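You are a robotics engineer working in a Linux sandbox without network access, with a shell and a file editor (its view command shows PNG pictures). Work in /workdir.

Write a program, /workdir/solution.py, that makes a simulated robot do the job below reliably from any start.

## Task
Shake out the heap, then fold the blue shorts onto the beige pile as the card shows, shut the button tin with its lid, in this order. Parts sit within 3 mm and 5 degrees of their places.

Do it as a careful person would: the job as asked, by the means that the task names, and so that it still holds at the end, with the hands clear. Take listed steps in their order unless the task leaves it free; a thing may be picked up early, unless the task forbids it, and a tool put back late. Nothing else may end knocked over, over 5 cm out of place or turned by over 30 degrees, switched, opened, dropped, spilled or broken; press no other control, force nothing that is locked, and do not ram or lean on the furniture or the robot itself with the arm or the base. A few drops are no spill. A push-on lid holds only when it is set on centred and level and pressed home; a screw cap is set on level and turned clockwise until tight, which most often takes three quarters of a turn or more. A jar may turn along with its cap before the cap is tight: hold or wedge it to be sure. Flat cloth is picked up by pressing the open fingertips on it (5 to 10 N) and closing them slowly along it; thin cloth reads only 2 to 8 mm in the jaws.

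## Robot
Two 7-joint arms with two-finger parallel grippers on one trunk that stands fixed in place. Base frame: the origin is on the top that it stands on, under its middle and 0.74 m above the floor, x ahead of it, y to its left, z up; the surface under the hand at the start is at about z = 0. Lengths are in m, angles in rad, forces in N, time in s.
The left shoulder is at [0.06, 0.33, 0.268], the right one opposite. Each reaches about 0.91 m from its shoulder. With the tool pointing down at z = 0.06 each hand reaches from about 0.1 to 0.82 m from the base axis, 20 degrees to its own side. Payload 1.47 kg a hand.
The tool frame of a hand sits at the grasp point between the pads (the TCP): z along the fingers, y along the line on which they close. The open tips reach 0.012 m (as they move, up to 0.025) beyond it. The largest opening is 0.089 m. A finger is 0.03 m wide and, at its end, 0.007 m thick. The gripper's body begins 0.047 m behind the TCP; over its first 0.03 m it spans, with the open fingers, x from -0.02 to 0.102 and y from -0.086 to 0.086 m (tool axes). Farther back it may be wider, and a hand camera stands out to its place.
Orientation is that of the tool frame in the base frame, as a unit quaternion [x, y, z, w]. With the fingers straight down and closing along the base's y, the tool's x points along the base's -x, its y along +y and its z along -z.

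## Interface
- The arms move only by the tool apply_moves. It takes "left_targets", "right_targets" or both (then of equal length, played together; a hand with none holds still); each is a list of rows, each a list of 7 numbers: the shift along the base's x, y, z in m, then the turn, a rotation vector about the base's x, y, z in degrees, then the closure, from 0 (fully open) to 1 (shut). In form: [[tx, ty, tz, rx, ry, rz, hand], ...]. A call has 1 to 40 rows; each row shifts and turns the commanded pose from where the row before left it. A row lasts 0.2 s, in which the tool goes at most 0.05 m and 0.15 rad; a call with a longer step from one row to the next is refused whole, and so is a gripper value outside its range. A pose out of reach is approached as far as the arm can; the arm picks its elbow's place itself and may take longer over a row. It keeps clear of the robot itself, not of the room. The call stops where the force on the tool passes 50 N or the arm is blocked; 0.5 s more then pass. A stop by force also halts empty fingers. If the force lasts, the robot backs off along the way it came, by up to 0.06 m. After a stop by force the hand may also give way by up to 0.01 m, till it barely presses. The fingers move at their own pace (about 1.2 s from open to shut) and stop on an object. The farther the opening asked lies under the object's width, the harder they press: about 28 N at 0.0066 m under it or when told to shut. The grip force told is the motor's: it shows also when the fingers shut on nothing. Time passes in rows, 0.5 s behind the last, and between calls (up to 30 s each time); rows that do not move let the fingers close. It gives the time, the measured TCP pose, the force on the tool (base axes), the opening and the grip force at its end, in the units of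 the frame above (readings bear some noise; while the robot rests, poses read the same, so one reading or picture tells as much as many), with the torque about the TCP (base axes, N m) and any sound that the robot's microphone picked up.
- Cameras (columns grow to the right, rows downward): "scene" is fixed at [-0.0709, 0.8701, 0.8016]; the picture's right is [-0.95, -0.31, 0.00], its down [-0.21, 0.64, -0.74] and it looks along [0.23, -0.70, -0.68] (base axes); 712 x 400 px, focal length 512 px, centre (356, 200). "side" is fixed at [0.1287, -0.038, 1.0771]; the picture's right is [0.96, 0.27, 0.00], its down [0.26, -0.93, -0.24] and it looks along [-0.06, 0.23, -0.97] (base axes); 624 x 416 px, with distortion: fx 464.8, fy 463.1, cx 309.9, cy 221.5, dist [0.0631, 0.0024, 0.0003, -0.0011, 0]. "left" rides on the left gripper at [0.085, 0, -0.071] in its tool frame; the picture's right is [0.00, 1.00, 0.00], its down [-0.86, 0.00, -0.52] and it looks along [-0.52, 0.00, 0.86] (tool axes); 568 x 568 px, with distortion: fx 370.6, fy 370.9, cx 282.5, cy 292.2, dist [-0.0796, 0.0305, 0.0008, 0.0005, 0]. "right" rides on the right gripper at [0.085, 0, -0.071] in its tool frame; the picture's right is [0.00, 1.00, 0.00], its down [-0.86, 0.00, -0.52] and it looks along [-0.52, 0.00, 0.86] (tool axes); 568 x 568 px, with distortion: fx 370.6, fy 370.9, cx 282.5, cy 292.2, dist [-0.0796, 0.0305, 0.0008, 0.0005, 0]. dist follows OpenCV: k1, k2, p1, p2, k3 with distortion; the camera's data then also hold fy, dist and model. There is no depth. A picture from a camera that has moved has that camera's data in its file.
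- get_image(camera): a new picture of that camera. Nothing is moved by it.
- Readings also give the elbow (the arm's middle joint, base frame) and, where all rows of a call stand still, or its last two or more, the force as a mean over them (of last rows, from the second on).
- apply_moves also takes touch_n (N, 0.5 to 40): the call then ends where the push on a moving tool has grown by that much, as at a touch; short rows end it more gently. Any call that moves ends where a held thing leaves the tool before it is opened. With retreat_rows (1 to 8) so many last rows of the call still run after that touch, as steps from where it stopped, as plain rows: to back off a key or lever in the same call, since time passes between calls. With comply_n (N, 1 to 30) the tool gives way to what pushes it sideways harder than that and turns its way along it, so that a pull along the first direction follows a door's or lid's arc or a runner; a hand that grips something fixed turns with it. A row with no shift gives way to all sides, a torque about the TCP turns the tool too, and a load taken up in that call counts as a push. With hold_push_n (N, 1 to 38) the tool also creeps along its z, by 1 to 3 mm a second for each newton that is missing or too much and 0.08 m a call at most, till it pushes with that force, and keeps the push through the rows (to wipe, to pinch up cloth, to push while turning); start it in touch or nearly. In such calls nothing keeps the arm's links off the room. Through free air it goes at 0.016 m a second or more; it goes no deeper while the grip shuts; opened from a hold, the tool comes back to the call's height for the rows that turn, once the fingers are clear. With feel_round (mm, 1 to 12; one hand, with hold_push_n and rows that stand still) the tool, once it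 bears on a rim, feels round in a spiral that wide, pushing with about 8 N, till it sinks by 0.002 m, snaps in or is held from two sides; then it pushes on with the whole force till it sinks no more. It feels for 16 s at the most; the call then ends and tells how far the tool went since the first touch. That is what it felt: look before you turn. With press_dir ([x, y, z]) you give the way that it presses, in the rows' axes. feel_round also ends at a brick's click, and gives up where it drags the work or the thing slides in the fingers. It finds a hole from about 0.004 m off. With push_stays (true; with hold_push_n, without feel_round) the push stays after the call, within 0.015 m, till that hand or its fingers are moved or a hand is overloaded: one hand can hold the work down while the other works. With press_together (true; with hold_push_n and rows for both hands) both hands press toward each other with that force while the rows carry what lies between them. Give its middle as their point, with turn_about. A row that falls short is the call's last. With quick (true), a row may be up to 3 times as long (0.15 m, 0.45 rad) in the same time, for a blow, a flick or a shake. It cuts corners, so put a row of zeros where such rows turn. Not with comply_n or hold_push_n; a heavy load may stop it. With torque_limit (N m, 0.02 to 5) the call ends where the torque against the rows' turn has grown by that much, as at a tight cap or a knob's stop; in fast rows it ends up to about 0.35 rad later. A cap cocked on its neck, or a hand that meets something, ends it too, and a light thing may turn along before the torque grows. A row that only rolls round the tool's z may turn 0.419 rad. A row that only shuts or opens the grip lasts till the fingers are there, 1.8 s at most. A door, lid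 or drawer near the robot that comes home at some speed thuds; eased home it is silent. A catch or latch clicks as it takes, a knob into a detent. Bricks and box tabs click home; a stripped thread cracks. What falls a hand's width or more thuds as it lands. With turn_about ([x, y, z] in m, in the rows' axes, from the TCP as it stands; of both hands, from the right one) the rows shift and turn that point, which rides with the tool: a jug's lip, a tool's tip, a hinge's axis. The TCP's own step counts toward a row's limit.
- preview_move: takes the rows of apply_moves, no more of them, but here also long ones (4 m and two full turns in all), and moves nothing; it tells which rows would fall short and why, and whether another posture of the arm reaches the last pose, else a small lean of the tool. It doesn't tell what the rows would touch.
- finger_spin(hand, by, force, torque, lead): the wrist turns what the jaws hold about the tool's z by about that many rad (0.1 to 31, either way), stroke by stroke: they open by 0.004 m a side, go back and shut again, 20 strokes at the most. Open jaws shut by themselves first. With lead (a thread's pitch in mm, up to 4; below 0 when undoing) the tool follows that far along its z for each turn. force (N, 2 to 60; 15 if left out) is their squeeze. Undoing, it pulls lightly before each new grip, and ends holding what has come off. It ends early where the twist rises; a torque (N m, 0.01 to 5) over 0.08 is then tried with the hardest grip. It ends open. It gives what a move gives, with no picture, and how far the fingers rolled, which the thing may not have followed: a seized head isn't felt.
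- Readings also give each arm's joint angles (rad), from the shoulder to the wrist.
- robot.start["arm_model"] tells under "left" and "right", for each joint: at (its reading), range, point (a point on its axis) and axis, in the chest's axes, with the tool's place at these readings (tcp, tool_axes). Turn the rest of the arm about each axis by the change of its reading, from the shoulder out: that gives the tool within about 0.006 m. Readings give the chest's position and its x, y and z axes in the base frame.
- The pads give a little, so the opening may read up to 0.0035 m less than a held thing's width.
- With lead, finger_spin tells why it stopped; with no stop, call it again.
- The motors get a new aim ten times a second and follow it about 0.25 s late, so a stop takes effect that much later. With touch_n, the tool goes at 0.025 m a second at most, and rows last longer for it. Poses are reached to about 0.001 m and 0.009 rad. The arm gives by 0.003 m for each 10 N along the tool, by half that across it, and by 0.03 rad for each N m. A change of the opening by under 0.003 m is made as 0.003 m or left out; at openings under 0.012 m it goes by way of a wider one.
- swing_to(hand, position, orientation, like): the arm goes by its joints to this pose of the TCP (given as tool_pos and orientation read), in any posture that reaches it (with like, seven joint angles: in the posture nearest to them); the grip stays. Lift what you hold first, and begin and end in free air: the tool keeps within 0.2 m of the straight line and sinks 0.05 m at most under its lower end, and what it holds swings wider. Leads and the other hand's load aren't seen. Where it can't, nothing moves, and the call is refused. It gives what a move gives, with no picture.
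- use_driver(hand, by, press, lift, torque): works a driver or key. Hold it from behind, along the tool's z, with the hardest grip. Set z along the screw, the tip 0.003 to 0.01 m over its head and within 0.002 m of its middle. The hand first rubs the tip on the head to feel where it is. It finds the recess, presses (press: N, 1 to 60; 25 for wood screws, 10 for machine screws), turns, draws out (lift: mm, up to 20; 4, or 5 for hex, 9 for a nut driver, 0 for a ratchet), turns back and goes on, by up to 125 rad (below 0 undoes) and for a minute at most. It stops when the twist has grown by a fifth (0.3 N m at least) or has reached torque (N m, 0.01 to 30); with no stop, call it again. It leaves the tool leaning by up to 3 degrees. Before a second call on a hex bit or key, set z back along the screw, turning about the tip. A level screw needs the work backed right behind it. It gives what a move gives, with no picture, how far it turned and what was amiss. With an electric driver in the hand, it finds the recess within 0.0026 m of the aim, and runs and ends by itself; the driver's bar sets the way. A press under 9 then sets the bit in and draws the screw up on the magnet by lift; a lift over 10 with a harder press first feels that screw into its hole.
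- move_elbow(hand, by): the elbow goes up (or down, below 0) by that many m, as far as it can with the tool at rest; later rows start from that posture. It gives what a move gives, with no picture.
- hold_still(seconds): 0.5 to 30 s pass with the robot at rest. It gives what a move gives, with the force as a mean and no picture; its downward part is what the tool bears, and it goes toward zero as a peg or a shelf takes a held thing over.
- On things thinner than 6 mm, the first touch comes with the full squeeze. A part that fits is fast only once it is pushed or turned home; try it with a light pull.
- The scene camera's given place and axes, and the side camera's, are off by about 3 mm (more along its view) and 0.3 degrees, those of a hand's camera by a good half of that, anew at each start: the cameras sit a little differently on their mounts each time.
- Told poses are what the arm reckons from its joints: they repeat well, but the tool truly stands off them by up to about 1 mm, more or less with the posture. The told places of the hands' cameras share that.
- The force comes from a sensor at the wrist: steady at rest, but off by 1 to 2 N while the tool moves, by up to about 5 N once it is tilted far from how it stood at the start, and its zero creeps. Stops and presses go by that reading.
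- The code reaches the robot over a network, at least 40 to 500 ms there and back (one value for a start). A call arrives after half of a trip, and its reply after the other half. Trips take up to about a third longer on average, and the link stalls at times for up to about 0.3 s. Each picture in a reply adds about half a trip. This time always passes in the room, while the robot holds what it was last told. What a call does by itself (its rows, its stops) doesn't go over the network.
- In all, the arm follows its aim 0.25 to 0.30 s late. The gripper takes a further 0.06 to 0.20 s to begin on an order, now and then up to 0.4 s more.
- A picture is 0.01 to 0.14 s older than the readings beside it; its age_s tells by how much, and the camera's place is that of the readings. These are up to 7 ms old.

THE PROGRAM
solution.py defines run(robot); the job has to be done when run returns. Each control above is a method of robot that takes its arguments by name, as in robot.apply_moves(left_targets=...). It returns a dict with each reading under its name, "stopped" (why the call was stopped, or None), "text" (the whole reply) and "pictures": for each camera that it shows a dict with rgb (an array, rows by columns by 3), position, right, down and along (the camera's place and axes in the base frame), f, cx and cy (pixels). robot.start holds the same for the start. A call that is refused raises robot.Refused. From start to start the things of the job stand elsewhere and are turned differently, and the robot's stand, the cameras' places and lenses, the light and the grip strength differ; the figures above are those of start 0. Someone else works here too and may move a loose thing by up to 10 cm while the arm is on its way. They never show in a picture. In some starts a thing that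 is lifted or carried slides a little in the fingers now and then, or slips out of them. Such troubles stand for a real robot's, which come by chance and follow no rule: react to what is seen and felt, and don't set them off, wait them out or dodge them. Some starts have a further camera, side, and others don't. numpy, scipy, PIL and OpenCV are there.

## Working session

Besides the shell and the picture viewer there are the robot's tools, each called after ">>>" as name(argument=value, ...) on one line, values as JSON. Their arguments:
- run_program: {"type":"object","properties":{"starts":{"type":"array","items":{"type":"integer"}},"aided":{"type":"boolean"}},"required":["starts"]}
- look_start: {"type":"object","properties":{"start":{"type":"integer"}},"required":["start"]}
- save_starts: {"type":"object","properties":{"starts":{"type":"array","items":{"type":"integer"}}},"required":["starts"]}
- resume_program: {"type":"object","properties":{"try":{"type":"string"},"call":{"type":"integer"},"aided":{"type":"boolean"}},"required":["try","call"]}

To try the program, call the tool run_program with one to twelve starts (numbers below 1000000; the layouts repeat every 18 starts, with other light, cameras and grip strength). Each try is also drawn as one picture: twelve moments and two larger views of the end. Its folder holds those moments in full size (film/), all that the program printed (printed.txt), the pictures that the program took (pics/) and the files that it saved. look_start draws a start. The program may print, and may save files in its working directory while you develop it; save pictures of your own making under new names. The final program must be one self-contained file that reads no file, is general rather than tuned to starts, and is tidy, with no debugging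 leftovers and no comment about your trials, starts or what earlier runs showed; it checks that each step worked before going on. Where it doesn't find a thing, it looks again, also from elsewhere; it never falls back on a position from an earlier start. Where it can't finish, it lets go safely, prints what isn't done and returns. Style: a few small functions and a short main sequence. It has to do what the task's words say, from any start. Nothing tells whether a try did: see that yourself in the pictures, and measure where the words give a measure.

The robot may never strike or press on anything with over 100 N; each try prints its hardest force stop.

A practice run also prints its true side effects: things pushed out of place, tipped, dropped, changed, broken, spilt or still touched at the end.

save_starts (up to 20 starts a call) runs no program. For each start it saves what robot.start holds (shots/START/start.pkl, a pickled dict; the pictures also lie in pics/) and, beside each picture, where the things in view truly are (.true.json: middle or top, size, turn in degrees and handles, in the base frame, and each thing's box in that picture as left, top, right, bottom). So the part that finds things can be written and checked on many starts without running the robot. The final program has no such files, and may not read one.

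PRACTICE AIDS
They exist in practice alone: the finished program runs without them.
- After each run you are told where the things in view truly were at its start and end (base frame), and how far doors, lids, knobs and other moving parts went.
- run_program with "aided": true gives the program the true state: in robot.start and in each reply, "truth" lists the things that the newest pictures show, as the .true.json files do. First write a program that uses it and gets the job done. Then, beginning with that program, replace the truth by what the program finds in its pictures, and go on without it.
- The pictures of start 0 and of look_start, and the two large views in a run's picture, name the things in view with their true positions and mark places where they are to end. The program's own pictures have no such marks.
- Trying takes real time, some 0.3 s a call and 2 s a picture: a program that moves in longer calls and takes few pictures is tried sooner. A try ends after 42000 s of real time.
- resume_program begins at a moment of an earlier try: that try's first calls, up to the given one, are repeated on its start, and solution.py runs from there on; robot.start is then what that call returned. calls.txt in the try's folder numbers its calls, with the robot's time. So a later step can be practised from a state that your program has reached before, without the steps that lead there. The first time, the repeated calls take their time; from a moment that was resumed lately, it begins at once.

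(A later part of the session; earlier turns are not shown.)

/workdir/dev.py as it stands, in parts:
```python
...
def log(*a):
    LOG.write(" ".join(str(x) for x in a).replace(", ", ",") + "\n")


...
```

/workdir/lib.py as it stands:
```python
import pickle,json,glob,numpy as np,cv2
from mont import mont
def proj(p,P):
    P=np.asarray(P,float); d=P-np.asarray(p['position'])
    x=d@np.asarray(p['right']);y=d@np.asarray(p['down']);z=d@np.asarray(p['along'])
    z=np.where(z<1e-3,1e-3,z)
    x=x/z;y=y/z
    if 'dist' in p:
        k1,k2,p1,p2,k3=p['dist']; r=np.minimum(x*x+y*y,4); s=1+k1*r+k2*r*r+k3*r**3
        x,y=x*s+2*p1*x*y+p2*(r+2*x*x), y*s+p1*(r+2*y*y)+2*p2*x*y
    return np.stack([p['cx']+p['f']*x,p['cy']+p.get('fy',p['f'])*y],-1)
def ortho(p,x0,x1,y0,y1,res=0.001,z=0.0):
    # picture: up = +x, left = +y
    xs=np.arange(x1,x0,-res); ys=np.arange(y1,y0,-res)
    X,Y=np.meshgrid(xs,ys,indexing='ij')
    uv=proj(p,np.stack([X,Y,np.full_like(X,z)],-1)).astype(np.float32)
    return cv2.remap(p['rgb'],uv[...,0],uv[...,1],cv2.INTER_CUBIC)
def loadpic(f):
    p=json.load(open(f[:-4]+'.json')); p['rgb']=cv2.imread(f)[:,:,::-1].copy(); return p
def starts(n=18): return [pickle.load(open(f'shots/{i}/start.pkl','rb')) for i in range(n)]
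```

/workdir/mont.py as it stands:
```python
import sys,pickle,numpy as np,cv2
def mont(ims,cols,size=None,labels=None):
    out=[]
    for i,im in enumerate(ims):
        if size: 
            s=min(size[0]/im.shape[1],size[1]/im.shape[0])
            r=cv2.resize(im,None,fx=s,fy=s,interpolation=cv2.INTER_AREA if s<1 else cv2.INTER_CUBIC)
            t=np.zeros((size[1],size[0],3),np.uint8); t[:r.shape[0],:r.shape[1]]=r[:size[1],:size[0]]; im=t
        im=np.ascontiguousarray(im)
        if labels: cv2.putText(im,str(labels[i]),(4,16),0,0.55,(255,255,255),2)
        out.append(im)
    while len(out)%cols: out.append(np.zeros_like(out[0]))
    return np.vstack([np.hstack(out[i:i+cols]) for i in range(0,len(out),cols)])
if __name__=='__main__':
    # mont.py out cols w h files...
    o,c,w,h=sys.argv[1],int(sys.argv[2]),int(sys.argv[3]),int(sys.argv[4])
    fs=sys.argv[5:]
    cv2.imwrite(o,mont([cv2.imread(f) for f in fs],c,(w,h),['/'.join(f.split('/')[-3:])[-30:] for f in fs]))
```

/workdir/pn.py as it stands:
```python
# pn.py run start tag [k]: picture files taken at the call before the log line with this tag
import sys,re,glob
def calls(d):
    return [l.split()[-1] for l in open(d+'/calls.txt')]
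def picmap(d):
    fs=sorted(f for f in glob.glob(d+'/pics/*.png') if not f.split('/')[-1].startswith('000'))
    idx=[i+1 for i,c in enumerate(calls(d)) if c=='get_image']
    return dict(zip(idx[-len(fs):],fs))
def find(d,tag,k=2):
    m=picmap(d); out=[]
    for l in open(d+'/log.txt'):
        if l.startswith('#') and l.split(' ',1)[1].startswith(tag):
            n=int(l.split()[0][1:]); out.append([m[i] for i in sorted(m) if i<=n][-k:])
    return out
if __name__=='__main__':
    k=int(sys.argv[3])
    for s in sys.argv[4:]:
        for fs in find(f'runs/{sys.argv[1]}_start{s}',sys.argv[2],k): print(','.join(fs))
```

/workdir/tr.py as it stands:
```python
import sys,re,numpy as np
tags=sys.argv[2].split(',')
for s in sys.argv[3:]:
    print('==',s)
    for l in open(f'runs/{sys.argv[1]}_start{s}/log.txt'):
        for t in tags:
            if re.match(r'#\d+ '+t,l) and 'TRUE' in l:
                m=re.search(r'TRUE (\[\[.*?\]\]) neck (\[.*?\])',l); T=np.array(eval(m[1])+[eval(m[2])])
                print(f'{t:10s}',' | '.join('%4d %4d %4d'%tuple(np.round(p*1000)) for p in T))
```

>>> run_program(starts=[7,10,12,15,16,1,3,5,6,9,13,2], aided=true)

```text
start 7: the program ran to its end; ended at 210 s after 134 calls; force stops 0; side effects: none; picture: runs/019_start7/film.png
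truly, at the start (base frame, m): blue shorts middle [0.283, 0.048, 0.029], its own corners (two of the hem, then the upper outer ends) [[0.33, 0.018, 0.001], [0.31, 0.113, 0.001], [0.295, 0.149, 0.036], [0.327, 0.046, 0.003]], the middle of its top edge [0.266, 0.133, 0.042], 20% lying open; red button tin middle [0.257, 0.46, 0.018], turned 69.0 degrees; button tin lid middle [0.367, 0.451, 0.016], turned 100.0 degrees; red band t-shirt middle [0.023, 0.573, 0.037], its own corners (two of the hem, then the upper outer ends) [[-0.036, 0.547, 0.001], [0.015, 0.594, 0.001], [0.129, 0.561, 0.006], [0.049, 0.532, 0.001]], the middle of its top edge [0.035, 0.559, 0.076], 16% lying open
truly, at the end (base frame, m): blue shorts middle [0.323, -0.357, 0.055], its own corners (two of the hem, then the upper outer ends) [[0.314, -0.181, 0.045], [0.253, -0.363, 0.041], [0.172, -0.383, 0.04], [0.185, -0.263, 0.052]], the middle of its top edge [0.19, -0.445, 0.048], 32% lying open; red button tin middle [0.256, 0.46, 0.018], turned 69.0 degrees; button tin lid middle [0.255, 0.46, 0.032], turned 109.0 degrees; lid mat middle [0.367, 0.451, 0.004], turned 100.0 degrees; red band t-shirt middle [0.023, 0.573, 0.037], its own corners (two of the hem, then the upper outer ends) [[-0.036, 0.547, 0.001], [0.015, 0.594, 0.001], [0.129, 0.561, 0.006], [0.049, 0.532, 0.001]], the middle of its top edge [0.035, 0.559, 0.076], 16% lying open; folded shorts middle [0.319, -0.299, 0.032], turned 93.0 degrees; folded shorts middle [0.313, -0.293, 0.016], turned 91.0 degrees; linen board middle [0.314, -0.296, 0.004], turned 92.0 degrees
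finished

start 10: the program ran to its end; ended at 259 s after 130 calls; force stops 0; side effects: none; picture: runs/019_start10/film.png
truly, at the start (base frame, m): blue shorts middle [0.277, 0.072, 0.029], its own corners (two of the hem, then the upper outer ends) [[0.23, 0.101, 0.001], [0.251, 0.007, 0.001], [0.265, -0.029, 0.036], [0.233, 0.074, 0.003]], the middle of its top edge [0.295, -0.014, 0.042], 20% lying open; red button tin middle [0.292, 0.499, 0.018], turned 74.0 degrees; button tin lid middle [0.428, 0.5, 0.016], turned 100.0 degrees; red band t-shirt middle [0.023, 0.573, 0.037], its own corners (two of the hem, then the upper outer ends) [[-0.036, 0.547, 0.001], [0.015, 0.594, 0.001], [0.129, 0.561, 0.006], [0.049, 0.532, 0.001]], the middle of its top edge [0.035, 0.559, 0.076], 16% lying open
truly, at the end (base frame, m): blue shorts middle [0.32, -0.441, 0.052], its own corners (two of the hem, then the upper outer ends) [[0.288, -0.282, 0.042], [0.251, -0.465, 0.041], [0.16, -0.555, 0.014], [0.18, -0.34, 0.054]], the middle of its top edge [0.186, -0.515, 0.048], 34% lying open; red button tin middle [0.294, 0.5, 0.018], turned 76.0 degrees; button tin lid middle [0.295, 0.5, 0.032], turned 109.0 degrees; lid mat middle [0.428, 0.5, 0.004], turned 100.0 degrees; red band t-shirt middle [0.023, 0.573, 0.037], its own corners (two of the hem, then the upper outer ends) [[-0.036, 0.547, 0.001], [0.015, 0.594, 0.001], [0.129, 0.561, 0.006], [0.049, 0.532, 0.001]], the middle of its top edge [0.035, 0.559, 0.076], 16% lying open; folded shorts middle [0.32, -0.373, 0.032], turned 93.0 degrees; folded shorts middle [0.313, -0.368, 0.016], turned 91.0 degrees; linen board middle [0.314, -0.371, 0.004], turned 92.0 degrees
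finished

start 12: the program ran to its end; ended at 242 s after 154 calls; force stops 0; side effects: none; picture: runs/019_start12/film.png
truly, at the start (base frame, m): blue shorts middle [0.283, 0.048, 0.029], its own corners (two of the hem, then the upper outer ends) [[0.33, 0.018, 0.001], [0.31, 0.113, 0.001], [0.295, 0.149, 0.036], [0.327, 0.046, 0.003]], the middle of its top edge [0.266, 0.133, 0.042], 20% lying open; red button tin middle [0.263, 0.492, 0.018], turned 114.0 degrees; button tin lid middle [0.378, 0.444, 0.016], turned 90.0 degrees; red band t-shirt middle [0.023, 0.573, 0.037], its own corners (two of the hem, then the upper outer ends) [[-0.036, 0.547, 0.001], [0.015, 0.594, 0.001], [0.129, 0.561, 0.006], [0.049, 0.532, 0.001]], the middle of its top edge [0.035, 0.559, 0.076], 16% lying open
truly, at the end (base frame, m): blue shorts middle [0.314, -0.343, 0.053], its own corners (two of the hem, then the upper outer ends) [[0.284, -0.246, 0.041], [0.209, -0.219, 0.055], [0.2, -0.239, 0.048], [0.202, -0.243, 0.079]], the middle of its top edge [0.147, -0.415, 0.063], 27% lying open; red button tin middle [0.263, 0.492, 0.018], turned 113.0 degrees; button tin lid middle [0.262, 0.491, 0.032], turned 87.0 degrees; lid mat middle [0.378, 0.444, 0.004], turned 90.0 degrees; red band t-shirt middle [0.023, 0.573, 0.037], its own corners (two of the hem, then the upper outer ends) [[-0.036, 0.547, 0.001], [0.015, 0.594, 0.001], [0.129, 0.561, 0.006], [0.049, 0.532, 0.001]], the middle of its top edge [0.035, 0.559, 0.076], 16% lying open; folded shorts middle [0.304, -0.317, 0.032], turned 83.0 degrees; folded shorts middle [0.298, -0.311, 0.016], turned 81.0 degrees; linen board middle [0.298, -0.314, 0.004], turned 82.0 degrees
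finished

start 15: the program ran to its end; ended at 290 s after 196 calls; force stops 0; side effects: none; picture: runs/019_start15/film.png
truly, at the start (base frame, m): blue shorts middle [0.277, 0.072, 0.029], its own corners (two of the hem, then the upper outer ends) [[0.23, 0.101, 0.001], [0.251, 0.007, 0.001], [0.265, -0.029, 0.036], [0.233, 0.074, 0.003]], the middle of its top edge [0.295, -0.014, 0.042], 20% lying open; red button tin middle [0.29, 0.439, 0.018], turned 104.0 degrees; button tin lid middle [0.404, 0.509, 0.016], turned 65.0 degrees; red band t-shirt middle [0.023, 0.573, 0.037], its own corners (two of the hem, then the upper outer ends) [[-0.036, 0.547, 0.001], [0.015, 0.594, 0.001], [0.129, 0.561, 0.006], [0.049, 0.532, 0.001]], the middle of its top edge [0.035, 0.559, 0.076], 16% lying open
truly, at the end (base frame, m): blue shorts middle [0.318, -0.451, 0.05], its own corners (two of the hem, then the upper outer ends) [[0.321, -0.261, 0.042], [0.291, -0.514, 0.041], [0.182, -0.587, 0.002], [0.201, -0.311, 0.056]], the middle of its top edge [0.183, -0.482, 0.054], 34% lying open; red button tin middle [0.292, 0.44, 0.018], turned 104.0 degrees; button tin lid middle [0.291, 0.441, 0.032], turned 65.0 degrees; lid mat middle [0.404, 0.509, 0.004], turned 65.0 degrees; folded shorts middle [0.326, -0.363, 0.032], turned 89.0 degrees; red band t-shirt middle [0.023, 0.573, 0.037], its own corners (two of the hem, then the upper outer ends) [[-0.036, 0.547, 0.001], [0.015, 0.594, 0.001], [0.129, 0.561, 0.006], [0.049, 0.532, 0.001]], the middle of its top edge [0.035, 0.559, 0.076], 16% lying open; folded shorts middle [0.32, -0.357, 0.016], turned 87.0 degrees; linen board middle [0.32, -0.36, 0.004], turned 88.0 degrees
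finished

start 16: the program ran to its end; ended at 177 s after 112 calls; force stops 0; side effects: blue shorts is still touched; picture: runs/019_start16/film.png
truly, at the start (base frame, m): blue shorts middle [0.277, 0.072, 0.029], its own corners (two of the hem, then the upper outer ends) [[0.23, 0.101, 0.001], [0.251, 0.007, 0.001], [0.265, -0.029, 0.036], [0.233, 0.074, 0.003]], the middle of its top edge [0.295, -0.014, 0.042], 20% lying open; red button tin middle [0.28, 0.468, 0.018], turned 98.0 degrees; button tin lid middle [0.415, 0.505, 0.016], turned 115.0 degrees; red band t-shirt middle [0.023, 0.573, 0.037], its own corners (two of the hem, then the upper outer ends) [[-0.036, 0.547, 0.001], [0.014, 0.594, 0.001], [0.128, 0.561, 0.006], [0.049, 0.532, 0.001]], the middle of its top edge [0.035, 0.559, 0.076], 16% lying open
truly, at the end (base frame, m): blue shorts middle [0.588, -0.257, -0.31], its own corners (two of the hem, then the upper outer ends) [[0.599, -0.314, 0.049], [0.526, -0.31, -0.593], [0.567, -0.215, -0.57], [0.596, -0.24, -0.383]], the middle of its top edge [0.694, -0.227, -0.457], 11% lying open; red button tin middle [0.28, 0.468, 0.018], turned 98.0 degrees; button tin lid middle [0.415, 0.505, 0.016], turned 115.0 degrees; folded shorts middle [0.314, -0.282, 0.032], turned 98.0 degrees; folded shorts middle [0.307, -0.278, 0.016], turned 95.0 degrees; linen board middle [0.308, -0.281, 0.004], turned 97.0 degrees
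ended: SystemError('out of practice time')

start 1: the program ran to its end; ended at 217 s after 134 calls; force stops 0; side effects: none; picture: runs/019_start1/film.png
truly, at the start (base frame, m): blue shorts middle [0.283, 0.048, 0.029], its own corners (two of the hem, then the upper outer ends) [[0.33, 0.018, 0.001], [0.31, 0.113, 0.001], [0.295, 0.149, 0.036], [0.327, 0.046, 0.003]], the middle of its top edge [0.266, 0.133, 0.042], 20% lying open; red button tin middle [0.28, 0.463, 0.018], turned 74.0 degrees; button tin lid middle [0.424, 0.44, 0.016], turned 74.0 degrees; red band t-shirt middle [0.023, 0.573, 0.037], its own corners (two of the hem, then the upper outer ends) [[-0.036, 0.547, 0.001], [0.015, 0.594, 0.001], [0.129, 0.561, 0.006], [0.049, 0.532, 0.001]], the middle of its top edge [0.035, 0.559, 0.076], 16% lying open
truly, at the end (base frame, m): blue shorts middle [0.305, -0.445, 0.052], its own corners (two of the hem, then the upper outer ends) [[0.317, -0.342, 0.048], [0.196, -0.544, 0.001], [0.163, -0.471, 0.054], [0.159, -0.365, 0.05]], the middle of its top edge [0.201, -0.551, 0.062], 30% lying open; red button tin middle [0.281, 0.464, 0.018], turned 73.0 degrees; button tin lid middle [0.281, 0.464, 0.032], turned 73.0 degrees; lid mat middle [0.424, 0.44, 0.004], turned 74.0 degrees; red band t-shirt middle [0.023, 0.573, 0.037], its own corners (two of the hem, then the upper outer ends) [[-0.036, 0.547, 0.001], [0.015, 0.594, 0.001], [0.129, 0.561, 0.006], [0.049, 0.532, 0.001]], the middle of its top edge [0.035, 0.559, 0.076], 16% lying open; folded shorts middle [0.308, -0.371, 0.032], turned 89.0 degrees; folded shorts middle [0.302, -0.366, 0.016], turned 86.0 degrees; linen board middle [0.302, -0.368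, 0.004], turned 88.0 degrees
finished

start 3: the program ran to its end; ended at 156 s after 104 calls; force stops 0; side effects: blue shorts is still touched; picture: runs/019_start3/film.png
truly, at the start (base frame, m): blue shorts middle [0.277, 0.072, 0.029], its own corners (two of the hem, then the upper outer ends) [[0.23, 0.101, 0.001], [0.251, 0.007, 0.001], [0.265, -0.029, 0.036], [0.233, 0.074, 0.003]], the middle of its top edge [0.295, -0.014, 0.042], 20% lying open; red button tin middle [0.289, 0.449, 0.018], turned 63.0 degrees; button tin lid middle [0.411, 0.467, 0.016], turned 61.0 degrees; red band t-shirt middle [0.023, 0.573, 0.037], its own corners (two of the hem, then the upper outer ends) [[-0.036, 0.547, 0.001], [0.015, 0.594, 0.001], [0.129, 0.561, 0.006], [0.049, 0.532, 0.001]], the middle of its top edge [0.035, 0.559, 0.076], 16% lying open
truly, at the end (base frame, m): blue shorts middle [0.595, -0.315, -0.379], its own corners (two of the hem, then the upper outer ends) [[0.595, -0.283, 0.047], [0.533, -0.374, -0.665], [0.535, -0.289, -0.641], [0.657, -0.365, -0.431]], the middle of its top edge [0.642, -0.231, -0.522], 12% lying open; red button tin middle [0.289, 0.449, 0.018], turned 63.0 degrees; button tin lid middle [0.411, 0.467, 0.016], turned 61.0 degrees; folded shorts middle [0.323, -0.311, 0.032], turned 90.0 degrees; folded shorts middle [0.317, -0.305, 0.016], turned 88.0 degrees; linen board middle [0.318, -0.308, 0.004], turned 89.0 degrees
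ended: SystemError('out of practice time')

start 5: the program ran to its end; ended at 134 s after 65 calls; force stops 0; side effects: blue shorts is still touched; picture: runs/019_start5/film.png
truly, at the start (base frame, m): blue shorts middle [0.277, 0.072, 0.029], its own corners (two of the hem, then the upper outer ends) [[0.23, 0.101, 0.001], [0.251, 0.007, 0.001], [0.265, -0.029, 0.036], [0.233, 0.074, 0.003]], the middle of its top edge [0.295, -0.014, 0.042], 20% lying open; red button tin middle [0.3, 0.454, 0.018], turned 117.0 degrees; button tin lid middle [0.425, 0.48, 0.016], turned 87.0 degrees; red band t-shirt middle [0.023, 0.573, 0.037], its own corners (two of the hem, then the upper outer ends) [[-0.036, 0.547, 0.001], [0.014, 0.594, 0.001], [0.128, 0.561, 0.006], [0.049, 0.532, 0.001]], the middle of its top edge [0.035, 0.559, 0.076], 16% lying open
truly, at the end (base frame, m): blue shorts middle [0.431, -0.043, 0.003], its own corners (two of the hem, then the upper outer ends) [[0.593, -0.281, 0.168], [0.503, 0.219, -0.212], [0.243, 0.157, 0.006], [0.214, -0.199, 0.056]], the middle of its top edge [0.221, -0.04, 0.002], 58% lying open; red button tin middle [0.3, 0.454, 0.018], turned 117.0 degrees; button tin lid middle [0.425, 0.48, 0.016], turned 87.0 degrees; folded shorts middle [0.313, -0.336, 0.032], turned 98.0 degrees; linen board middle [0.306, -0.333, 0.004], turned 97.0 degrees; folded shorts middle [0.306, -0.331, 0.016], turned 95.0 degrees
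ended: SystemError('out of practice time')

start 6: the program ran to its end; ended at 341 s after 186 calls; force stops 0; side effects: none; picture: runs/019_start6/film.png
truly, at the start (base frame, m): blue shorts middle [0.277, 0.072, 0.029], its own corners (two of the hem, then the upper outer ends) [[0.23, 0.101, 0.001], [0.251, 0.007, 0.001], [0.265, -0.029, 0.036], [0.233, 0.074, 0.003]], the middle of its top edge [0.295, -0.014, 0.042], 20% lying open; red button tin middle [0.263, 0.483, 0.018], turned 94.0 degrees; button tin lid middle [0.355, 0.462, 0.016], turned 82.0 degrees; red band t-shirt middle [0.023, 0.573, 0.037], its own corners (two of the hem, then the upper outer ends) [[-0.036, 0.547, 0.001], [0.015, 0.594, 0.001], [0.129, 0.561, 0.006], [0.049, 0.532, 0.001]], the middle of its top edge [0.035, 0.559, 0.076], 16% lying open
truly, at the end (base frame, m): blue shorts middle [0.309, -0.435, 0.056], its own corners (two of the hem, then the upper outer ends) [[0.316, -0.298, 0.045], [0.256, -0.564, 0.001], [0.158, -0.543, 0.018], [0.19, -0.381, 0.079]], the middle of its top edge [0.183, -0.497, 0.068], 29% lying open; red button tin middle [0.262, 0.483, 0.018], turned 94.0 degrees; button tin lid middle [0.262, 0.484, 0.032], turned 85.0 degrees; lid mat middle [0.355, 0.462, 0.004], turned 82.0 degrees; red band t-shirt middle [0.023, 0.573, 0.037], its own corners (two of the hem, then the upper outer ends) [[-0.036, 0.547, 0.001], [0.015, 0.594, 0.001], [0.129, 0.561, 0.006], [0.049, 0.532, 0.001]], the middle of its top edge [0.035, 0.559, 0.076], 16% lying open; folded shorts middle [0.316, -0.368, 0.032], turned 91.0 degrees; folded shorts middle [0.31, -0.363, 0.016], turned 89.0 degrees; linen board middle [0.31, -0.365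, 0.004], turned 90.0 degrees
finished

start 9: the program ran to its end; ended at 220 s after 140 calls; force stops 0; side effects: none; picture: runs/019_start9/film.png
truly, at the start (base frame, m): blue shorts middle [0.285, 0.035, 0.031], its own corners (two of the hem, then the upper outer ends) [[0.333, 0.023, 0.001], [0.321, 0.154, 0.002], [0.218, 0.158, 0.006], [0.196, 0.008, 0.004]], the middle of its top edge [0.26, 0.102, 0.001], 18% lying open; red button tin middle [0.273, 0.445, 0.018], turned 90.0 degrees; button tin lid middle [0.424, 0.466, 0.016], turned 92.0 degrees; red band t-shirt middle [0.023, 0.573, 0.037], its own corners (two of the hem, then the upper outer ends) [[-0.036, 0.547, 0.001], [0.015, 0.594, 0.001], [0.129, 0.561, 0.006], [0.049, 0.532, 0.001]], the middle of its top edge [0.035, 0.559, 0.076], 16% lying open
truly, at the end (base frame, m): blue shorts middle [0.332, -0.397, 0.056], its own corners (two of the hem, then the upper outer ends) [[0.309, -0.333, 0.042], [0.22, -0.31, 0.041], [0.262, -0.287, 0.07], [0.195, -0.312, 0.062]], the middle of its top edge [0.174, -0.449, 0.041], 26% lying open; red button tin middle [0.274, 0.445, 0.018], turned 90.0 degrees; button tin lid middle [0.274, 0.446, 0.032], turned 92.0 degrees; lid mat middle [0.424, 0.466, 0.004], turned 92.0 degrees; red band t-shirt middle [0.023, 0.573, 0.037], its own corners (two of the hem, then the upper outer ends) [[-0.036, 0.547, 0.001], [0.015, 0.594, 0.001], [0.129, 0.561, 0.006], [0.049, 0.532, 0.001]], the middle of its top edge [0.035, 0.559, 0.076], 16% lying open; folded shorts middle [0.309, -0.359, 0.032], turned 83.0 degrees; folded shorts middle [0.304, -0.353, 0.016], turned 81.0 degrees; linen board middle [0.304, -0.356,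 0.004], turned 82.0 degrees
finished

start 13: the program ran to its end; ended at 227 s after 124 calls; force stops 0; side effects: blue shorts is still touched; picture: runs/019_start13/film.png
truly, at the start (base frame, m): blue shorts middle [0.275, 0.085, 0.031], its own corners (two of the hem, then the upper outer ends) [[0.227, 0.096, 0.001], [0.239, -0.034, 0.002], [0.342, -0.038, 0.006], [0.364, 0.112, 0.004]], the middle of its top edge [0.3, 0.018, 0.001], 18% lying open; red button tin middle [0.265, 0.492, 0.018], turned 96.0 degrees; button tin lid middle [0.402, 0.45, 0.016], turned 64.0 degrees; red band t-shirt middle [0.023, 0.573, 0.037], its own corners (two of the hem, then the upper outer ends) [[-0.036, 0.547, 0.001], [0.015, 0.594, 0.001], [0.129, 0.561, 0.006], [0.049, 0.532, 0.001]], the middle of its top edge [0.035, 0.559, 0.076], 16% lying open
truly, at the end (base frame, m): blue shorts middle [0.56, 0.289, -0.33], its own corners (two of the hem, then the upper outer ends) [[0.622, 0.2, -0.612], [0.569, 0.256, 0.036], [0.579, 0.306, -0.381], [0.532, 0.252, -0.588]], the middle of its top edge [0.474, 0.354, -0.45], 12% lying open; red button tin middle [0.265, 0.492, 0.018], turned 96.0 degrees; button tin lid middle [0.402, 0.45, 0.016], turned 64.0 degrees; lid mat middle [0.402, 0.45, 0.004], turned 64.0 degrees; linen board middle [0.309, -0.266, 0.004], turned 86.0 degrees; shorts folding card middle [-0.183, 0.01, 0.041], turned 92.0 degrees; folded shorts middle [0.309, -0.263, 0.016], turned 85.0 degrees; folded shorts middle [0.315, -0.269, 0.032], turned 88.0 degrees
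ended: SystemError('out of practice time')

start 2: the program ran to its end; ended at 204 s after 119 calls; force stops 0; side effects: blue shorts is still touched; picture: runs/019_start2/film.png
truly, at the start (base frame, m): blue shorts middle [0.283, 0.048, 0.029], its own corners (two of the hem, then the upper outer ends) [[0.33, 0.019, 0.001], [0.309, 0.113, 0.001], [0.295, 0.149, 0.036], [0.327, 0.046, 0.003]], the middle of its top edge [0.265, 0.134, 0.042], 20% lying open; red button tin middle [0.279, 0.472, 0.018], turned 106.0 degrees; button tin lid middle [0.428, 0.473, 0.016], turned 102.0 degrees; red band t-shirt middle [0.023, 0.573, 0.037], its own corners (two of the hem, then the upper outer ends) [[-0.036, 0.547, 0.001], [0.014, 0.594, 0.001], [0.128, 0.561, 0.006], [0.049, 0.532, 0.001]], the middle of its top edge [0.035, 0.559, 0.076], 16% lying open
truly, at the end (base frame, m): blue shorts middle [0.406, 0.085, -0.003], its own corners (two of the hem, then the upper outer ends) [[0.6, 0.237, 0.002], [0.514, 0.255, -0.145], [0.171, 0.165, 0.017], [0.333, -0.128, 0.015]], the middle of its top edge [0.187, -0.024, 0.002], 46% lying open; red button tin middle [0.279, 0.472, 0.018], turned 106.0 degrees; button tin lid middle [0.428, 0.473, 0.016], turned 102.0 degrees; lid mat middle [0.428, 0.473, 0.004], turned 102.0 degrees; shorts folding card middle [-0.176, 0.086, 0.041], turned 88.0 degrees; red band t-shirt middle [0.023, 0.573, 0.037], its own corners (two of the hem, then the upper outer ends) [[-0.036, 0.547, 0.001], [0.014, 0.594, 0.001], [0.129, 0.561, 0.006], [0.049, 0.532, 0.001]], the middle of its top edge [0.035, 0.558, 0.075], 17% lying open
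ended: SystemError('out of practice time')
```

```bash
cd /workdir; cat > lg.py <<'E'
import sys,re
full='-f' in sys.argv
for s in [a for a in sys.argv[2:] if a!='-f']:
    print('==',s); line=''
    for l in open(f'runs/{sys.argv[1]}_start{s}/log.txt'):
        l=l.rstrip()
        l=re.sub(r'np.float64\((-?\d\.\d{1,3})\d*\)',r'\1',re.sub(r'(\d\.\d{3})\d+',r'\1',l))
        if l.startswith('  #'):
            if 'touch' in l or 'changed by as much' in l or 'hold' in l and 'OFF' not in l: continue
            if 'OFF' in l or 'stop' in l or 'left the' in l or 'slip' in l or re.search(r'\] [a-zA-Z]{2}',l): print(re.sub(r' (q|F)\[[^]]*\]','',l).replace('0.','.')[:190])
        elif l.startswith(('#','HELD','MISSED','Trace')):
            if re.match(r'#(\d+ (hang|before grip|spread|laid held|leg held|stretched|over pile|on pile|put back|pressed|tip)|disc|lid)',l) and not full: continue
            m=re.match(r'#(\d+) gripped (\[.*?\]) (w\S+) TRUE (\[\[.*?\]\])',l)
            if m:
                import numpy as np
                d=np.linalg.norm(np.array(eval(m[4]))-eval(m[2]),axis=1); print(f'#{m[1]} grip {m[3]}',['H0','H1','W2','W3'][d.argmin()],int(1000*d.min())); continue
            l=re.sub(r' TRUE .*','',l)
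            print(l.replace('0.','.')[:190])
E
python3 lg.py 019 7 10 12 15 16 1 3 5 6 9 13 2
```

```text
== 7
  #11 t22.7 r1097 | r [.372,-.076,.03] w11.8 OFF [.0,.001,-.028] .01
#29 grip w4.2 H1 17
#51 grip w2.7 H0 41
#60 open origin [.183,.011] angle -4.1 fit=.963 waist=.362 good=True
  #69 t118.8 r6250 | r [.234,.041,.032] w19.8 OFF [-.001,-.001,-.012] .01
#77 doubled origin [.16,.017] angle -1.7 fit=.895
  #79 t134.4 r7458 | l [.446,.23,.033] w1.6 | r [.424,.038,.03] w5.7 OFF [.002,.002,-.008] .01
#82 scooped at [.444,.231] w7.6 5.7 behind .33
MISSED bottom H .019 top H .081
#98 done pile [.195,-.46] 3.25 off [[-12,-62],[12,-34]] fit .771
#corners [[135,271,45],[64,93,41],[-18,78,40],[1,197,52]] top .086
  #130 t205.2 r9083 | l [.258,.459,.112] w19.8 OFF [-.001,-.0,-.008] .01
  #133 t209.3 r9099 | l [.198,.425,.224] w88.9 OFF [.001,.001,-.026] .06 left hand out of reach,approached as far as the arm can: row 3 (row 3: joint 2,4 at its end (1 is at the shoulder); s
== 10
  #11 t25.7 r1078 | r [.188,.202,.03] w6.6 OFF [-.0,.002,-.018] .01
#29 grip w2.1 H1 15
#47 grip w1.8 H0 13
#56 open origin [.179,-.035] angle -2.2 fit=.968 waist=.362 good=True
  #58 t114.4 r5166 | l [.198,-.212,.033] w1.5 OFF [.001,-.0,-.011] .01
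  #65 t133.6 r6929 | r [.23,-.004,.032] w2.3 OFF [.0,-.002,-.012] .01
#73 doubled origin [.167,-.036] angle 1.8 fit=.889
  #75 t153.3 r8100 | l [.438,.202,.03] w11.9 OFF [.001,-.0,-.008] .02 | r [.429,.001,.032] w1.5
#78 scooped at [.438,.203] w11.2 1.5 behind .00
MISSED bottom H .025 top H .069
#94 done pile [.193,-.531] 3.0 off [[-11,-54],[4,-20]] fit .805
#corners [[108,244,42],[62,63,41],[-34,-22,14],[-3,192,54]] top .084
  #126 t252.7 r9950 | l [.291,.499,.09] w19.9 OFF [-.002,-.001,-.03] .01 stopped in row 2 (left hand): the held thing left the tool; the commanded pose is now the measured one
== 12
  #11 t2.4 r1037 | r [.371,-.079,.029] w6.5 OFF [.0,-.0,-.019] .01
#29 grip w4.1 H1 22
#47 grip w0.0 H0 55
#65 grip w1.2 H0 31
#74 open origin [.167,.051] angle -7.2 fit=.941 waist=.368 good=True
  #76 t118.8 r6213 | l [.17,-.13,.033] w8.0 OFF [-.0,-.002,-.011] .01
  #80 t126.1 r6859 | l [.21,.202,.036] w3.2 OFF [-.001,-.0,-.009] .01
  #83 t134.4 r7611 | r [.22,.08,.033] w2.1 OFF [-.001,.0,-.011] .00
#91 doubled origin [.149,.044] angle -4.0 fit=.872
  #93 t151.1 r8503 | l [.443,.238,.031] w7.7 | r [.414,.047,.029] w9.2 OFF [.002,.001,-.009] .00
#96 scooped at [.442,.239] w6.5 9.2 behind 1.00
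MISSED bottom H .017 top H .074
  #100 t163.3 r9568 | l [.436,.228,.116] w8.3 OFF [-.006,-.001,-.008] .02
#102 scooped at [.441,.229] w8.3 4.1 behind .33
HELD bottom H .057 top H .072
#118 done pile [.149,-.453] -6.75 off [[-7,-11],[16,-47]] fit .764
#corners [[110,222,41],[32,240,55],[25,219,48],[28,215,79]] top .093
  #150 t236.3 r10228 | l [.263,.493,.112] w2.1 OFF [-.001,-.001,-.008] .01
== 15
  #11 t2.4 r834 | r [.182,.202,.03] w1.3 OFF [.001,.001,-.018] .01
#31 grip w3.7 H1 28
#51 grip w2.3 H0 52
#73 grip w2.8 H1 27
#93 grip w2.3 H0 38
#113 grip w3.2 W2 33
#122 open origin [.169,-.014] angle -2.9 fit=.930 waist=.360 good=True
  #124 t179.7 r9507 | l [.187,-.19,.033] w7.1 OFF [.002,.001,-.011] .01
  #131 t195.7 r9995 | r [.22,.018,.032] w2.5 OFF [-.001,-.001,-.012] .00
#139 doubled origin [.16,-.016] angle 2.4 fit=.839
  #141 t211.6 r10198 | l [.432,.206,.03] w9.9 OFF [.003,-.001,-.008] .01 | r [.419,.019,.03] w6.4
#144 scooped at [.429,.207] w7.1 6.4 behind .44
MISSED bottom H .008 top H .072
#160 done pile [.186,-.506] -1.5 off [[-9,-85],[6,-35]] fit .740
#corners [[128,248,42],[105,-6,41],[-2,-81,2],[10,195,56]] top .096
== 16
  #11 t22.1 r843 | r [.186,.205,.028] w6.9 OFF [.001,.002,-.02] .01
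#29 grip w2.0 H1 17
#51 grip w2.4 H0 34
#60 open origin [.504,-.258] angle .0 fit=.0 waist=.164 good=False
#61 again None
#81 grip w2.4 H1 35
#99 grip w2.4 H0 34
#108 open origin [.51,-.194] angle 3.9 fit=.0 waist=.116 good=False
#109 again None
== 1
  #11 t2.7 r902 | r [.375,-.076,.029] w1.9 OFF [.001,.001,-.019] .01
#31 grip w3.2 H1 43
#51 grip w3.6 H0 25
#60 open origin [.246,-.016] angle -8.7 fit=.963 waist=.343 good=True
  #62 t102.0 r5232 | l [.247,-.185,.028] w3.2 OFF [.001,-.002,-.046] .00
  #66 t109.4 r5490 | l [.293,.132,.034] w3.2 OFF [-.001,-.002,-.01] .01
  #69 t117.7 r6221 | r [.3,.012,.033] w2.1 OFF [-.001,.0,-.011] .01
#77 doubled origin [.178,-.014] angle .0 fit=.802
#82 scooped at [.468,.2] w4.4 1.9 behind .00
MISSED bottom H .029 top H .073
#98 done pile [.17,-.52] -1.25 off [[-8,-53],[19,-36]] fit .701
#corners [[143,181,48],[27,-23,1],[-8,49,54],[-14,155,50]] top .082
  #130 t212.3 r9337 | l [.279,.463,.112] w2.1 OFF [-.001,-.001,-.008] .01
== 3
  #11 t22.1 r855 | r [.185,.202,.029] w8.9 OFF [.0,.002,-.019] .01
#29 grip w3.0 H1 31
#49 grip w3.3 H0 47
#69 grip w3.7 H1 29
#91 grip w3.3 H0 30
#101 trouble the shorts are not seen
Traceback (most recent call last):
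== 5
  #11 t25.2 r921 | r [.186,.198,.03] w9.9 OFF [.0,.001,-.019] .01
#29 grip w3.6 H1 26
#49 grip w2.7 H0 15
#58 open origin [.208,-.028] angle -4.4 fit=.969 waist=.369 good=True
  #60 t128.5 r6711 | l [.219,-.209,.063] w7.2 OFF [-.001,-.001,-.011] .00
  #61 t13.3 r6862 | l [.221,-.191,.136] w.0 OFF [-.024,-.319,.092] .32 | r [.592,-.268,.174] w2.7 OFF [-.008,-.512,.13] .40 stopped in row 4 (left hand): the held thing left the tool; the co
#62 trouble the cloth is not in the fingers
Traceback (most recent call last):
== 6
  #11 t24.4 r889 | r [.184,.203,.028] w6.4 OFF [.001,.002,-.02] .01
#29 grip w2.3 H1 17
#47 grip w2.1 H0 37
#56 open origin [.177,-.039] angle -.9 fit=.974 waist=.366 good=True
  #57 t103.7 r5002 | l [.201,-.213,.132] w39.6 OFF [.002,.003,.088] .02 left hand out of reach,approached as far as the arm can: row 5 (row 5: the arm would meet the other arm; short by .008
  #58 t108.0 r5125 | l [.2,-.213,.1] w.0 OFF [-.001,.0,-.032] .00
#59 trouble the cloth is not in the fingers
#81 grip w2.1 H1 17
#103 grip w2.8 H0 30
#112 open origin [.199,-.02] angle -7.2 fit=.957 waist=.366 good=True
  #114 t211.1 r10078 | l [.202,-.199,.033] w6.4 OFF [.0,.0,-.011] .00
  #121 t228.8 r10434 | r [.252,.007,.032] w2.0 OFF [-.001,-.001,-.012] .01
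#129 doubled origin [.175,-.029] angle 1.3 fit=.868
  #131 t246.7 r10749 | l [.449,.192,.029] w4.8 OFF [.001,-.001,-.009] .01 | r [.435,-.002,.03] w3.9 OFF [-.001,.0,-.008] .01
#134 scooped at [.448,.193] w4.4 3.9 behind .23
MISSED bottom H .02 top H .075
#150 done pile [.177,-.507] .0 off [[2,-61],[19,-55]] fit .670
#corners [[139,209,45],[79,-57,1],[-19,-36,18],[13,126,79]] top .088
  #182 t334.0 r11400 | l [.264,.482,.112] w19.6 OFF [-.001,-.001,-.008] .01
== 9
  #11 t18.5 r724 | l [.31,.165,.028] w7.0 OFF [.0,-.0,-.02] .01
#33 grip w1.9 H0 14
#51 grip w2.9 H1 53
#60 open origin [.226,.003] angle -14.3 fit=.896 waist=.324 good=True
  #62 t99.7 r4992 | l [.212,-.156,.028] w7.7 OFF [.0,-.001,-.016] .01
  #69 t113.7 r5438 | r [.283,.025,.034] w19.8 OFF [-.0,.0,-.01] .00
#77 doubled origin [.159,.005] angle -7.5 fit=.865
  #80 t133.2 r7110 | l [.466,.175,.113] w9.0 OFF [-.007,-.002,-.01] .02
#82 scooped at [.47,.178] w9.0 6.7 behind .67
HELD bottom H .069 top H .094
  #86 t144.8 r8271 | l [.469,.168,.114] w9.6 OFF [-.006,-.002,-.009] .02
#88 scooped at [.469,.168] w9.6 6.4 behind .00
MISSED bottom H .028 top H .06
#104 done pile [.154,-.494] -7.0 off [[3,-19],[26,-60]] fit .717
#corners [[134,179,42],[43,191,41],[82,219,70],[19,186,62]] top .109
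  #136 t214.5 r9876 | l [.274,.445,.112] w19.8 OFF [-.0,-.0,-.008] .00
  #139 t217.9 r9885 | l [.214,.41,.225] w88.3 OFF [.0,.0,-.025] .04 left hand out of reach,approached as far as the arm can: row 3 (row 3: joint 2,4 at its end (1 is at the shoulder); short 
== 13
  #11 t27.6 r1474 | r [.257,-.042,.028] w4.0 OFF [.0,.001,-.03] .01
#33 grip w2.8 H0 34
#55 grip w2.5 H1 12
#64 open origin [.236,.007] angle -6.9 fit=.942 waist=.364 good=True
  #65 t116.8 r5204 | l [.231,-.093,.279] w59.5 OFF [-.008,.076,.205] .28 left hand out of reach,approached as far as the arm can: row 3 (row 3: the arm would meet the other arm; short by .00
  #66 t118.4 r5248 | l [.232,-.094,.28] w39.7 OFF [.0,-.001,.001] .29 left hand out of reach,approached as far as the arm can: row 1 (row 1: the arm would meet the robot's body; short by .0 
#68 trouble the cloth is not in the fingers
#90 grip w2.8 H0 9
  #92 t168.9 r8159 | l [.35,.051,.841] w3.1 | r [.315,-.176,.157] w88.7 OFF [.003,-.009,.017] .02 right hand out of reach,approached as far as the arm can: row 3 (row 3: the arm would meet t
#108 grip w2.8 H1 10
#117 open origin [.179,-.061] angle 5.9 fit=.964 waist=.367 good=True
  #118 t215.8 r9890 | l [.221,-.107,.31] w59.2 OFF [-.001,.128,.236] .44 left hand out of reach,approached as far as the arm can: row 3 (row 3: the arm would meet the other arm; short by .04
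  #119 t218.3 r9924 | l [.221,-.108,.31] w39.1 OFF [-.0,-.0,-.0] .42 left hand out of reach,approached as far as the arm can: row 1 (row 1: the arm would meet the robot's body; short by .0 m
#121 trouble the cloth is not in the fingers
Traceback (most recent call last):
== 2
  #11 t22.8 r933 | r [.375,-.075,.031] w7.2 OFF [.002,.0,-.017] .00
#29 grip w3.5 H1 27
#47 grip w3.5 H0 39
#56 open origin [.197,.004] angle -7.7 fit=.976 waist=.371 good=True
  #57 t106.2 r5042 | l [.213,-.053,.364] w69.6 OFF [.015,.122,.29] .47 left hand out of reach,approached as far as the arm can: row 2 (row 2: the arm would meet the other arm; short by .035 
  #58 t113.9 r5256 | l [.217,-.056,.316] w.0 OFF [.004,-.002,-.048] .00
#59 trouble the cloth is not in the fingers
#81 grip w7.7 H1 22
  #83 t151.8 r7778 | l [.351,.052,.84] w7.7 | r [.314,-.173,.158] w88.8 OFF [.002,-.006,.018] .04 right hand out of reach,approached as far as the arm can: row 4 (row 4: the arm would meet t
#103 grip w1.9 W3 53
#112 open origin [.146,.009] angle -4.4 fit=.962 waist=.363 good=True
  #113 t194.9 r9744 | l [.173,-.127,.206] w49.3 OFF [.015,.039,.162] .18 left hand out of reach,approached as far as the arm can: row 4 (row 4: the arm would meet the other arm; short by .01
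  #114 t196.5 r9768 | l [.173,-.127,.206] w4.3 OFF [.0,.0,-.001] .17 left hand out of reach,approached as far as the arm can: row 1 (row 1: the arm would meet the robot's body; short by .0 m
#116 trouble the cloth is not in the fingers
Traceback (most recent call last):
```

```bash
cd /workdir; python3 dual.py "(0.1,0.56,-0.22,0.34)" 0.0013 4 $(python3 pn.py 019 doubled 2 7 10 12 15 1 6 9); python3 tr.py 019 "spread,laid held,open" 16 3 | cut -c1-100;  python3 tr.py 019 "open,leg held,pressed,doubled" 7 10 12 6 | cut -c1-100
```

```text
== 16
spread      336 -285  573 |  330  269  632 |  341  -81  340 |  338 -244  640 |  318 -215  483
laid held   597 -285   22 |  595  268   82 |  519  -81 -205 |  603 -244   89 |  567 -209  -62
open        596 -289   28 |  590 -303 -583 |  465 -350 -234 |  587 -248   69 |  541 -300  -59
spread      335 -314  599 |  332  267  586 |  344  108  247 |  302 -241  334 |  331  -89  269
laid held   599 -314   49 |  595  268   36 |  289  101    2 |  310 -231   69 |  312  -97    1
open        599 -314   49 |  516 -230 -593 |  568 -137 -559 |  599 -195 -379 |  688 -179 -453
== 3
spread      332 -283  587 |  332  267  593 |  353   61  250 |  333 -247  419 |  339 -123  317
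laid held   596 -284   37 |  595  268   43 |  346   60    1 |  403 -228   65 |  398 -106    2
== 7
open        583 -287   24 |  521  221 -162 |  194  201    9 |  169 -170   38 |  170    5    2
leg held    605  252   -6 |  507  190 -169 |  199  174    2 |  194  169   37 |  175   33   24
pressed     525  285 -133 |  491  186 -170 |  199  174    1 |  194  166   31 |  177   33   17
doubled     537  275 -110 |  494  188 -154 |  180  176    2 |  160  213   14 |  155   33   19
== 10
open        594 -332   53 |  505  198 -148 |  181  152    7 |  169 -213   40 |  170  -46    2
leg held    602  215   27 |  501  181 -148 |  181  129    6 |  180  118   36 |  170  -10   22
pressed     558  226 -116 |  488  177 -148 |  180  127    4 |  180  114   29 |  172  -12   17
doubled     567  221  -93 |  492  176 -138 |  169  128    3 |  155  142   20 |  156  -14   18
== 12
open        594 -279   37 |  521  246 -161 |  191  238   12 |  144 -133   32 |  161   46    2
leg held    608  284   19 |  517  237 -161 |  192  222   11 |  185  204   33 |  162   39   11
pressed     572  235 -112 |  502  233 -163 |  190  220   11 |  184  201   25 |  162   38   10
doubled     569  231 -101 |  504  242 -154 |  181  225   10 |  157  211   30 |  154   39    8
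== 6
open        583 -323   33 |  506  188 -158 |  179  150    8 |  173 -222   41 |  167  -47    2
open        605 -325   45 |  505  183 -208 |  218  165   10 |  173 -206   31 |  187  -26    2
leg held    613  179   18 |  505  158 -219 |  231  123    1 |  219  136   36 |  212   -6   23
pressed     556  149 -166 |  485  158 -219 |  231  122    1 |  219  131   27 |  213   -8    7
doubled     554  140 -113 |  501  157 -188 |  201  125    2 |  166  148   36 |  175   -9   19
```

View /workdir/v/a.png

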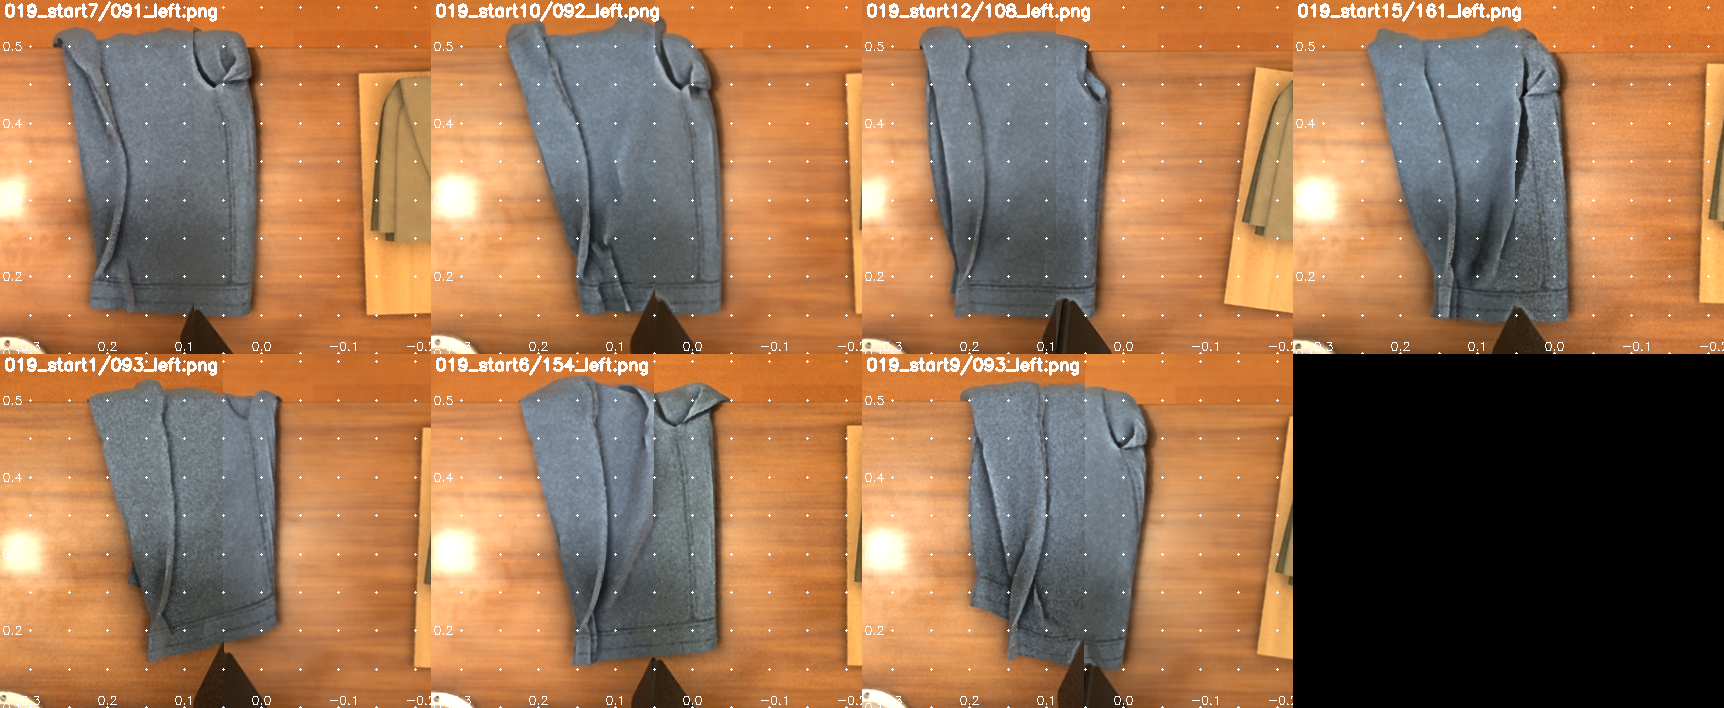

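```bash
cd /workdir; python3 tr.py 019 "spread" 7 10 12 15 1 5 6 9 13 2 | grep -v == | cut -c11-100; F=$(python3 pn.py 019 spread 1 16 3 1 10); echo $F; for f in $F; do ls ${f%/*}/$(basename $f | cut -c1-3)* | head -1; done >/dev/null; python3 - <<'E'
from pn import find
from lib import *
import cv2
ims=[];lab=[]
for s in (16,3,1,10):
    for fs in find(f'runs/019_start{s}','spread',2):
        f=[x for x in fs if 'scene' in x][-1]; p=loadpic(f); u,v=proj(p,[0.33,0,0.38]).astype(int)
        im=cv2.copyMakeBorder(p['rgb'],200,200,200,200,0)[v+200-150:v+200+170,u+200-130:u+200+130,::-1]
        ims.append(cv2.resize(im,None,fx=1.3,fy=1.3)); lab.append(str(s))
cv2.imwrite('v/a.png',mont(ims,5,None,lab))
E
```

```text
  337 -286  570 |  331  270  618 |  276  195  201 |  308 -178  188 |  313    5  171
  330 -332  603 |  330  240  619 |  300  149  194 |  326 -227  185 |  325  -45  171
  331 -280  586 |  329  283  621 |  286  246  210 |  322 -121  133 |  329   62  157
  333 -332  579 |  332  226  589 |  310  148  158 |  314 -203  162 |  348  -30  134
  330 -338  610 |  335  235  579 |  298  158  235 |  303 -217  220 |  316  -36  205
  330 -307  610 |  341  250  604 |  329  143  193 |  278 -217  224 |  324  -54  193
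  328 -323  577 |  330  242  628 |  302  150  185 |  318 -224  187 |  322  -46  168
  340 -324  594 |  330  229  627 |  327  150  195 |  301 -223  189 |  343  -39  174
  330 -338  627 |  319  239  567 |  279  188  245 |  287 -175  193 |  319    7  206
  332  281  596 |  328 -285  606 |  346 -184  192 |  353  180  214 |  311   -2  181
  332  264  616 |  330 -295  612 |  343 -250  193 |  364  117  144 |  327  -69  158
  331 -322  590 |  330  271  598 |  283  184  210 |  276 -177  175 |  328   -1  181
  355 -279  572 |  331  259  632 |  304  197  158 |  260 -154  129 |  307   19  121
runs/019_start16/pics/067_side.png runs/019_start16/pics/124_side.png runs/019_start3/pics/114_side.png runs/019_start1/pics/066_side.png runs/019_start10/pics/064_side.png
```

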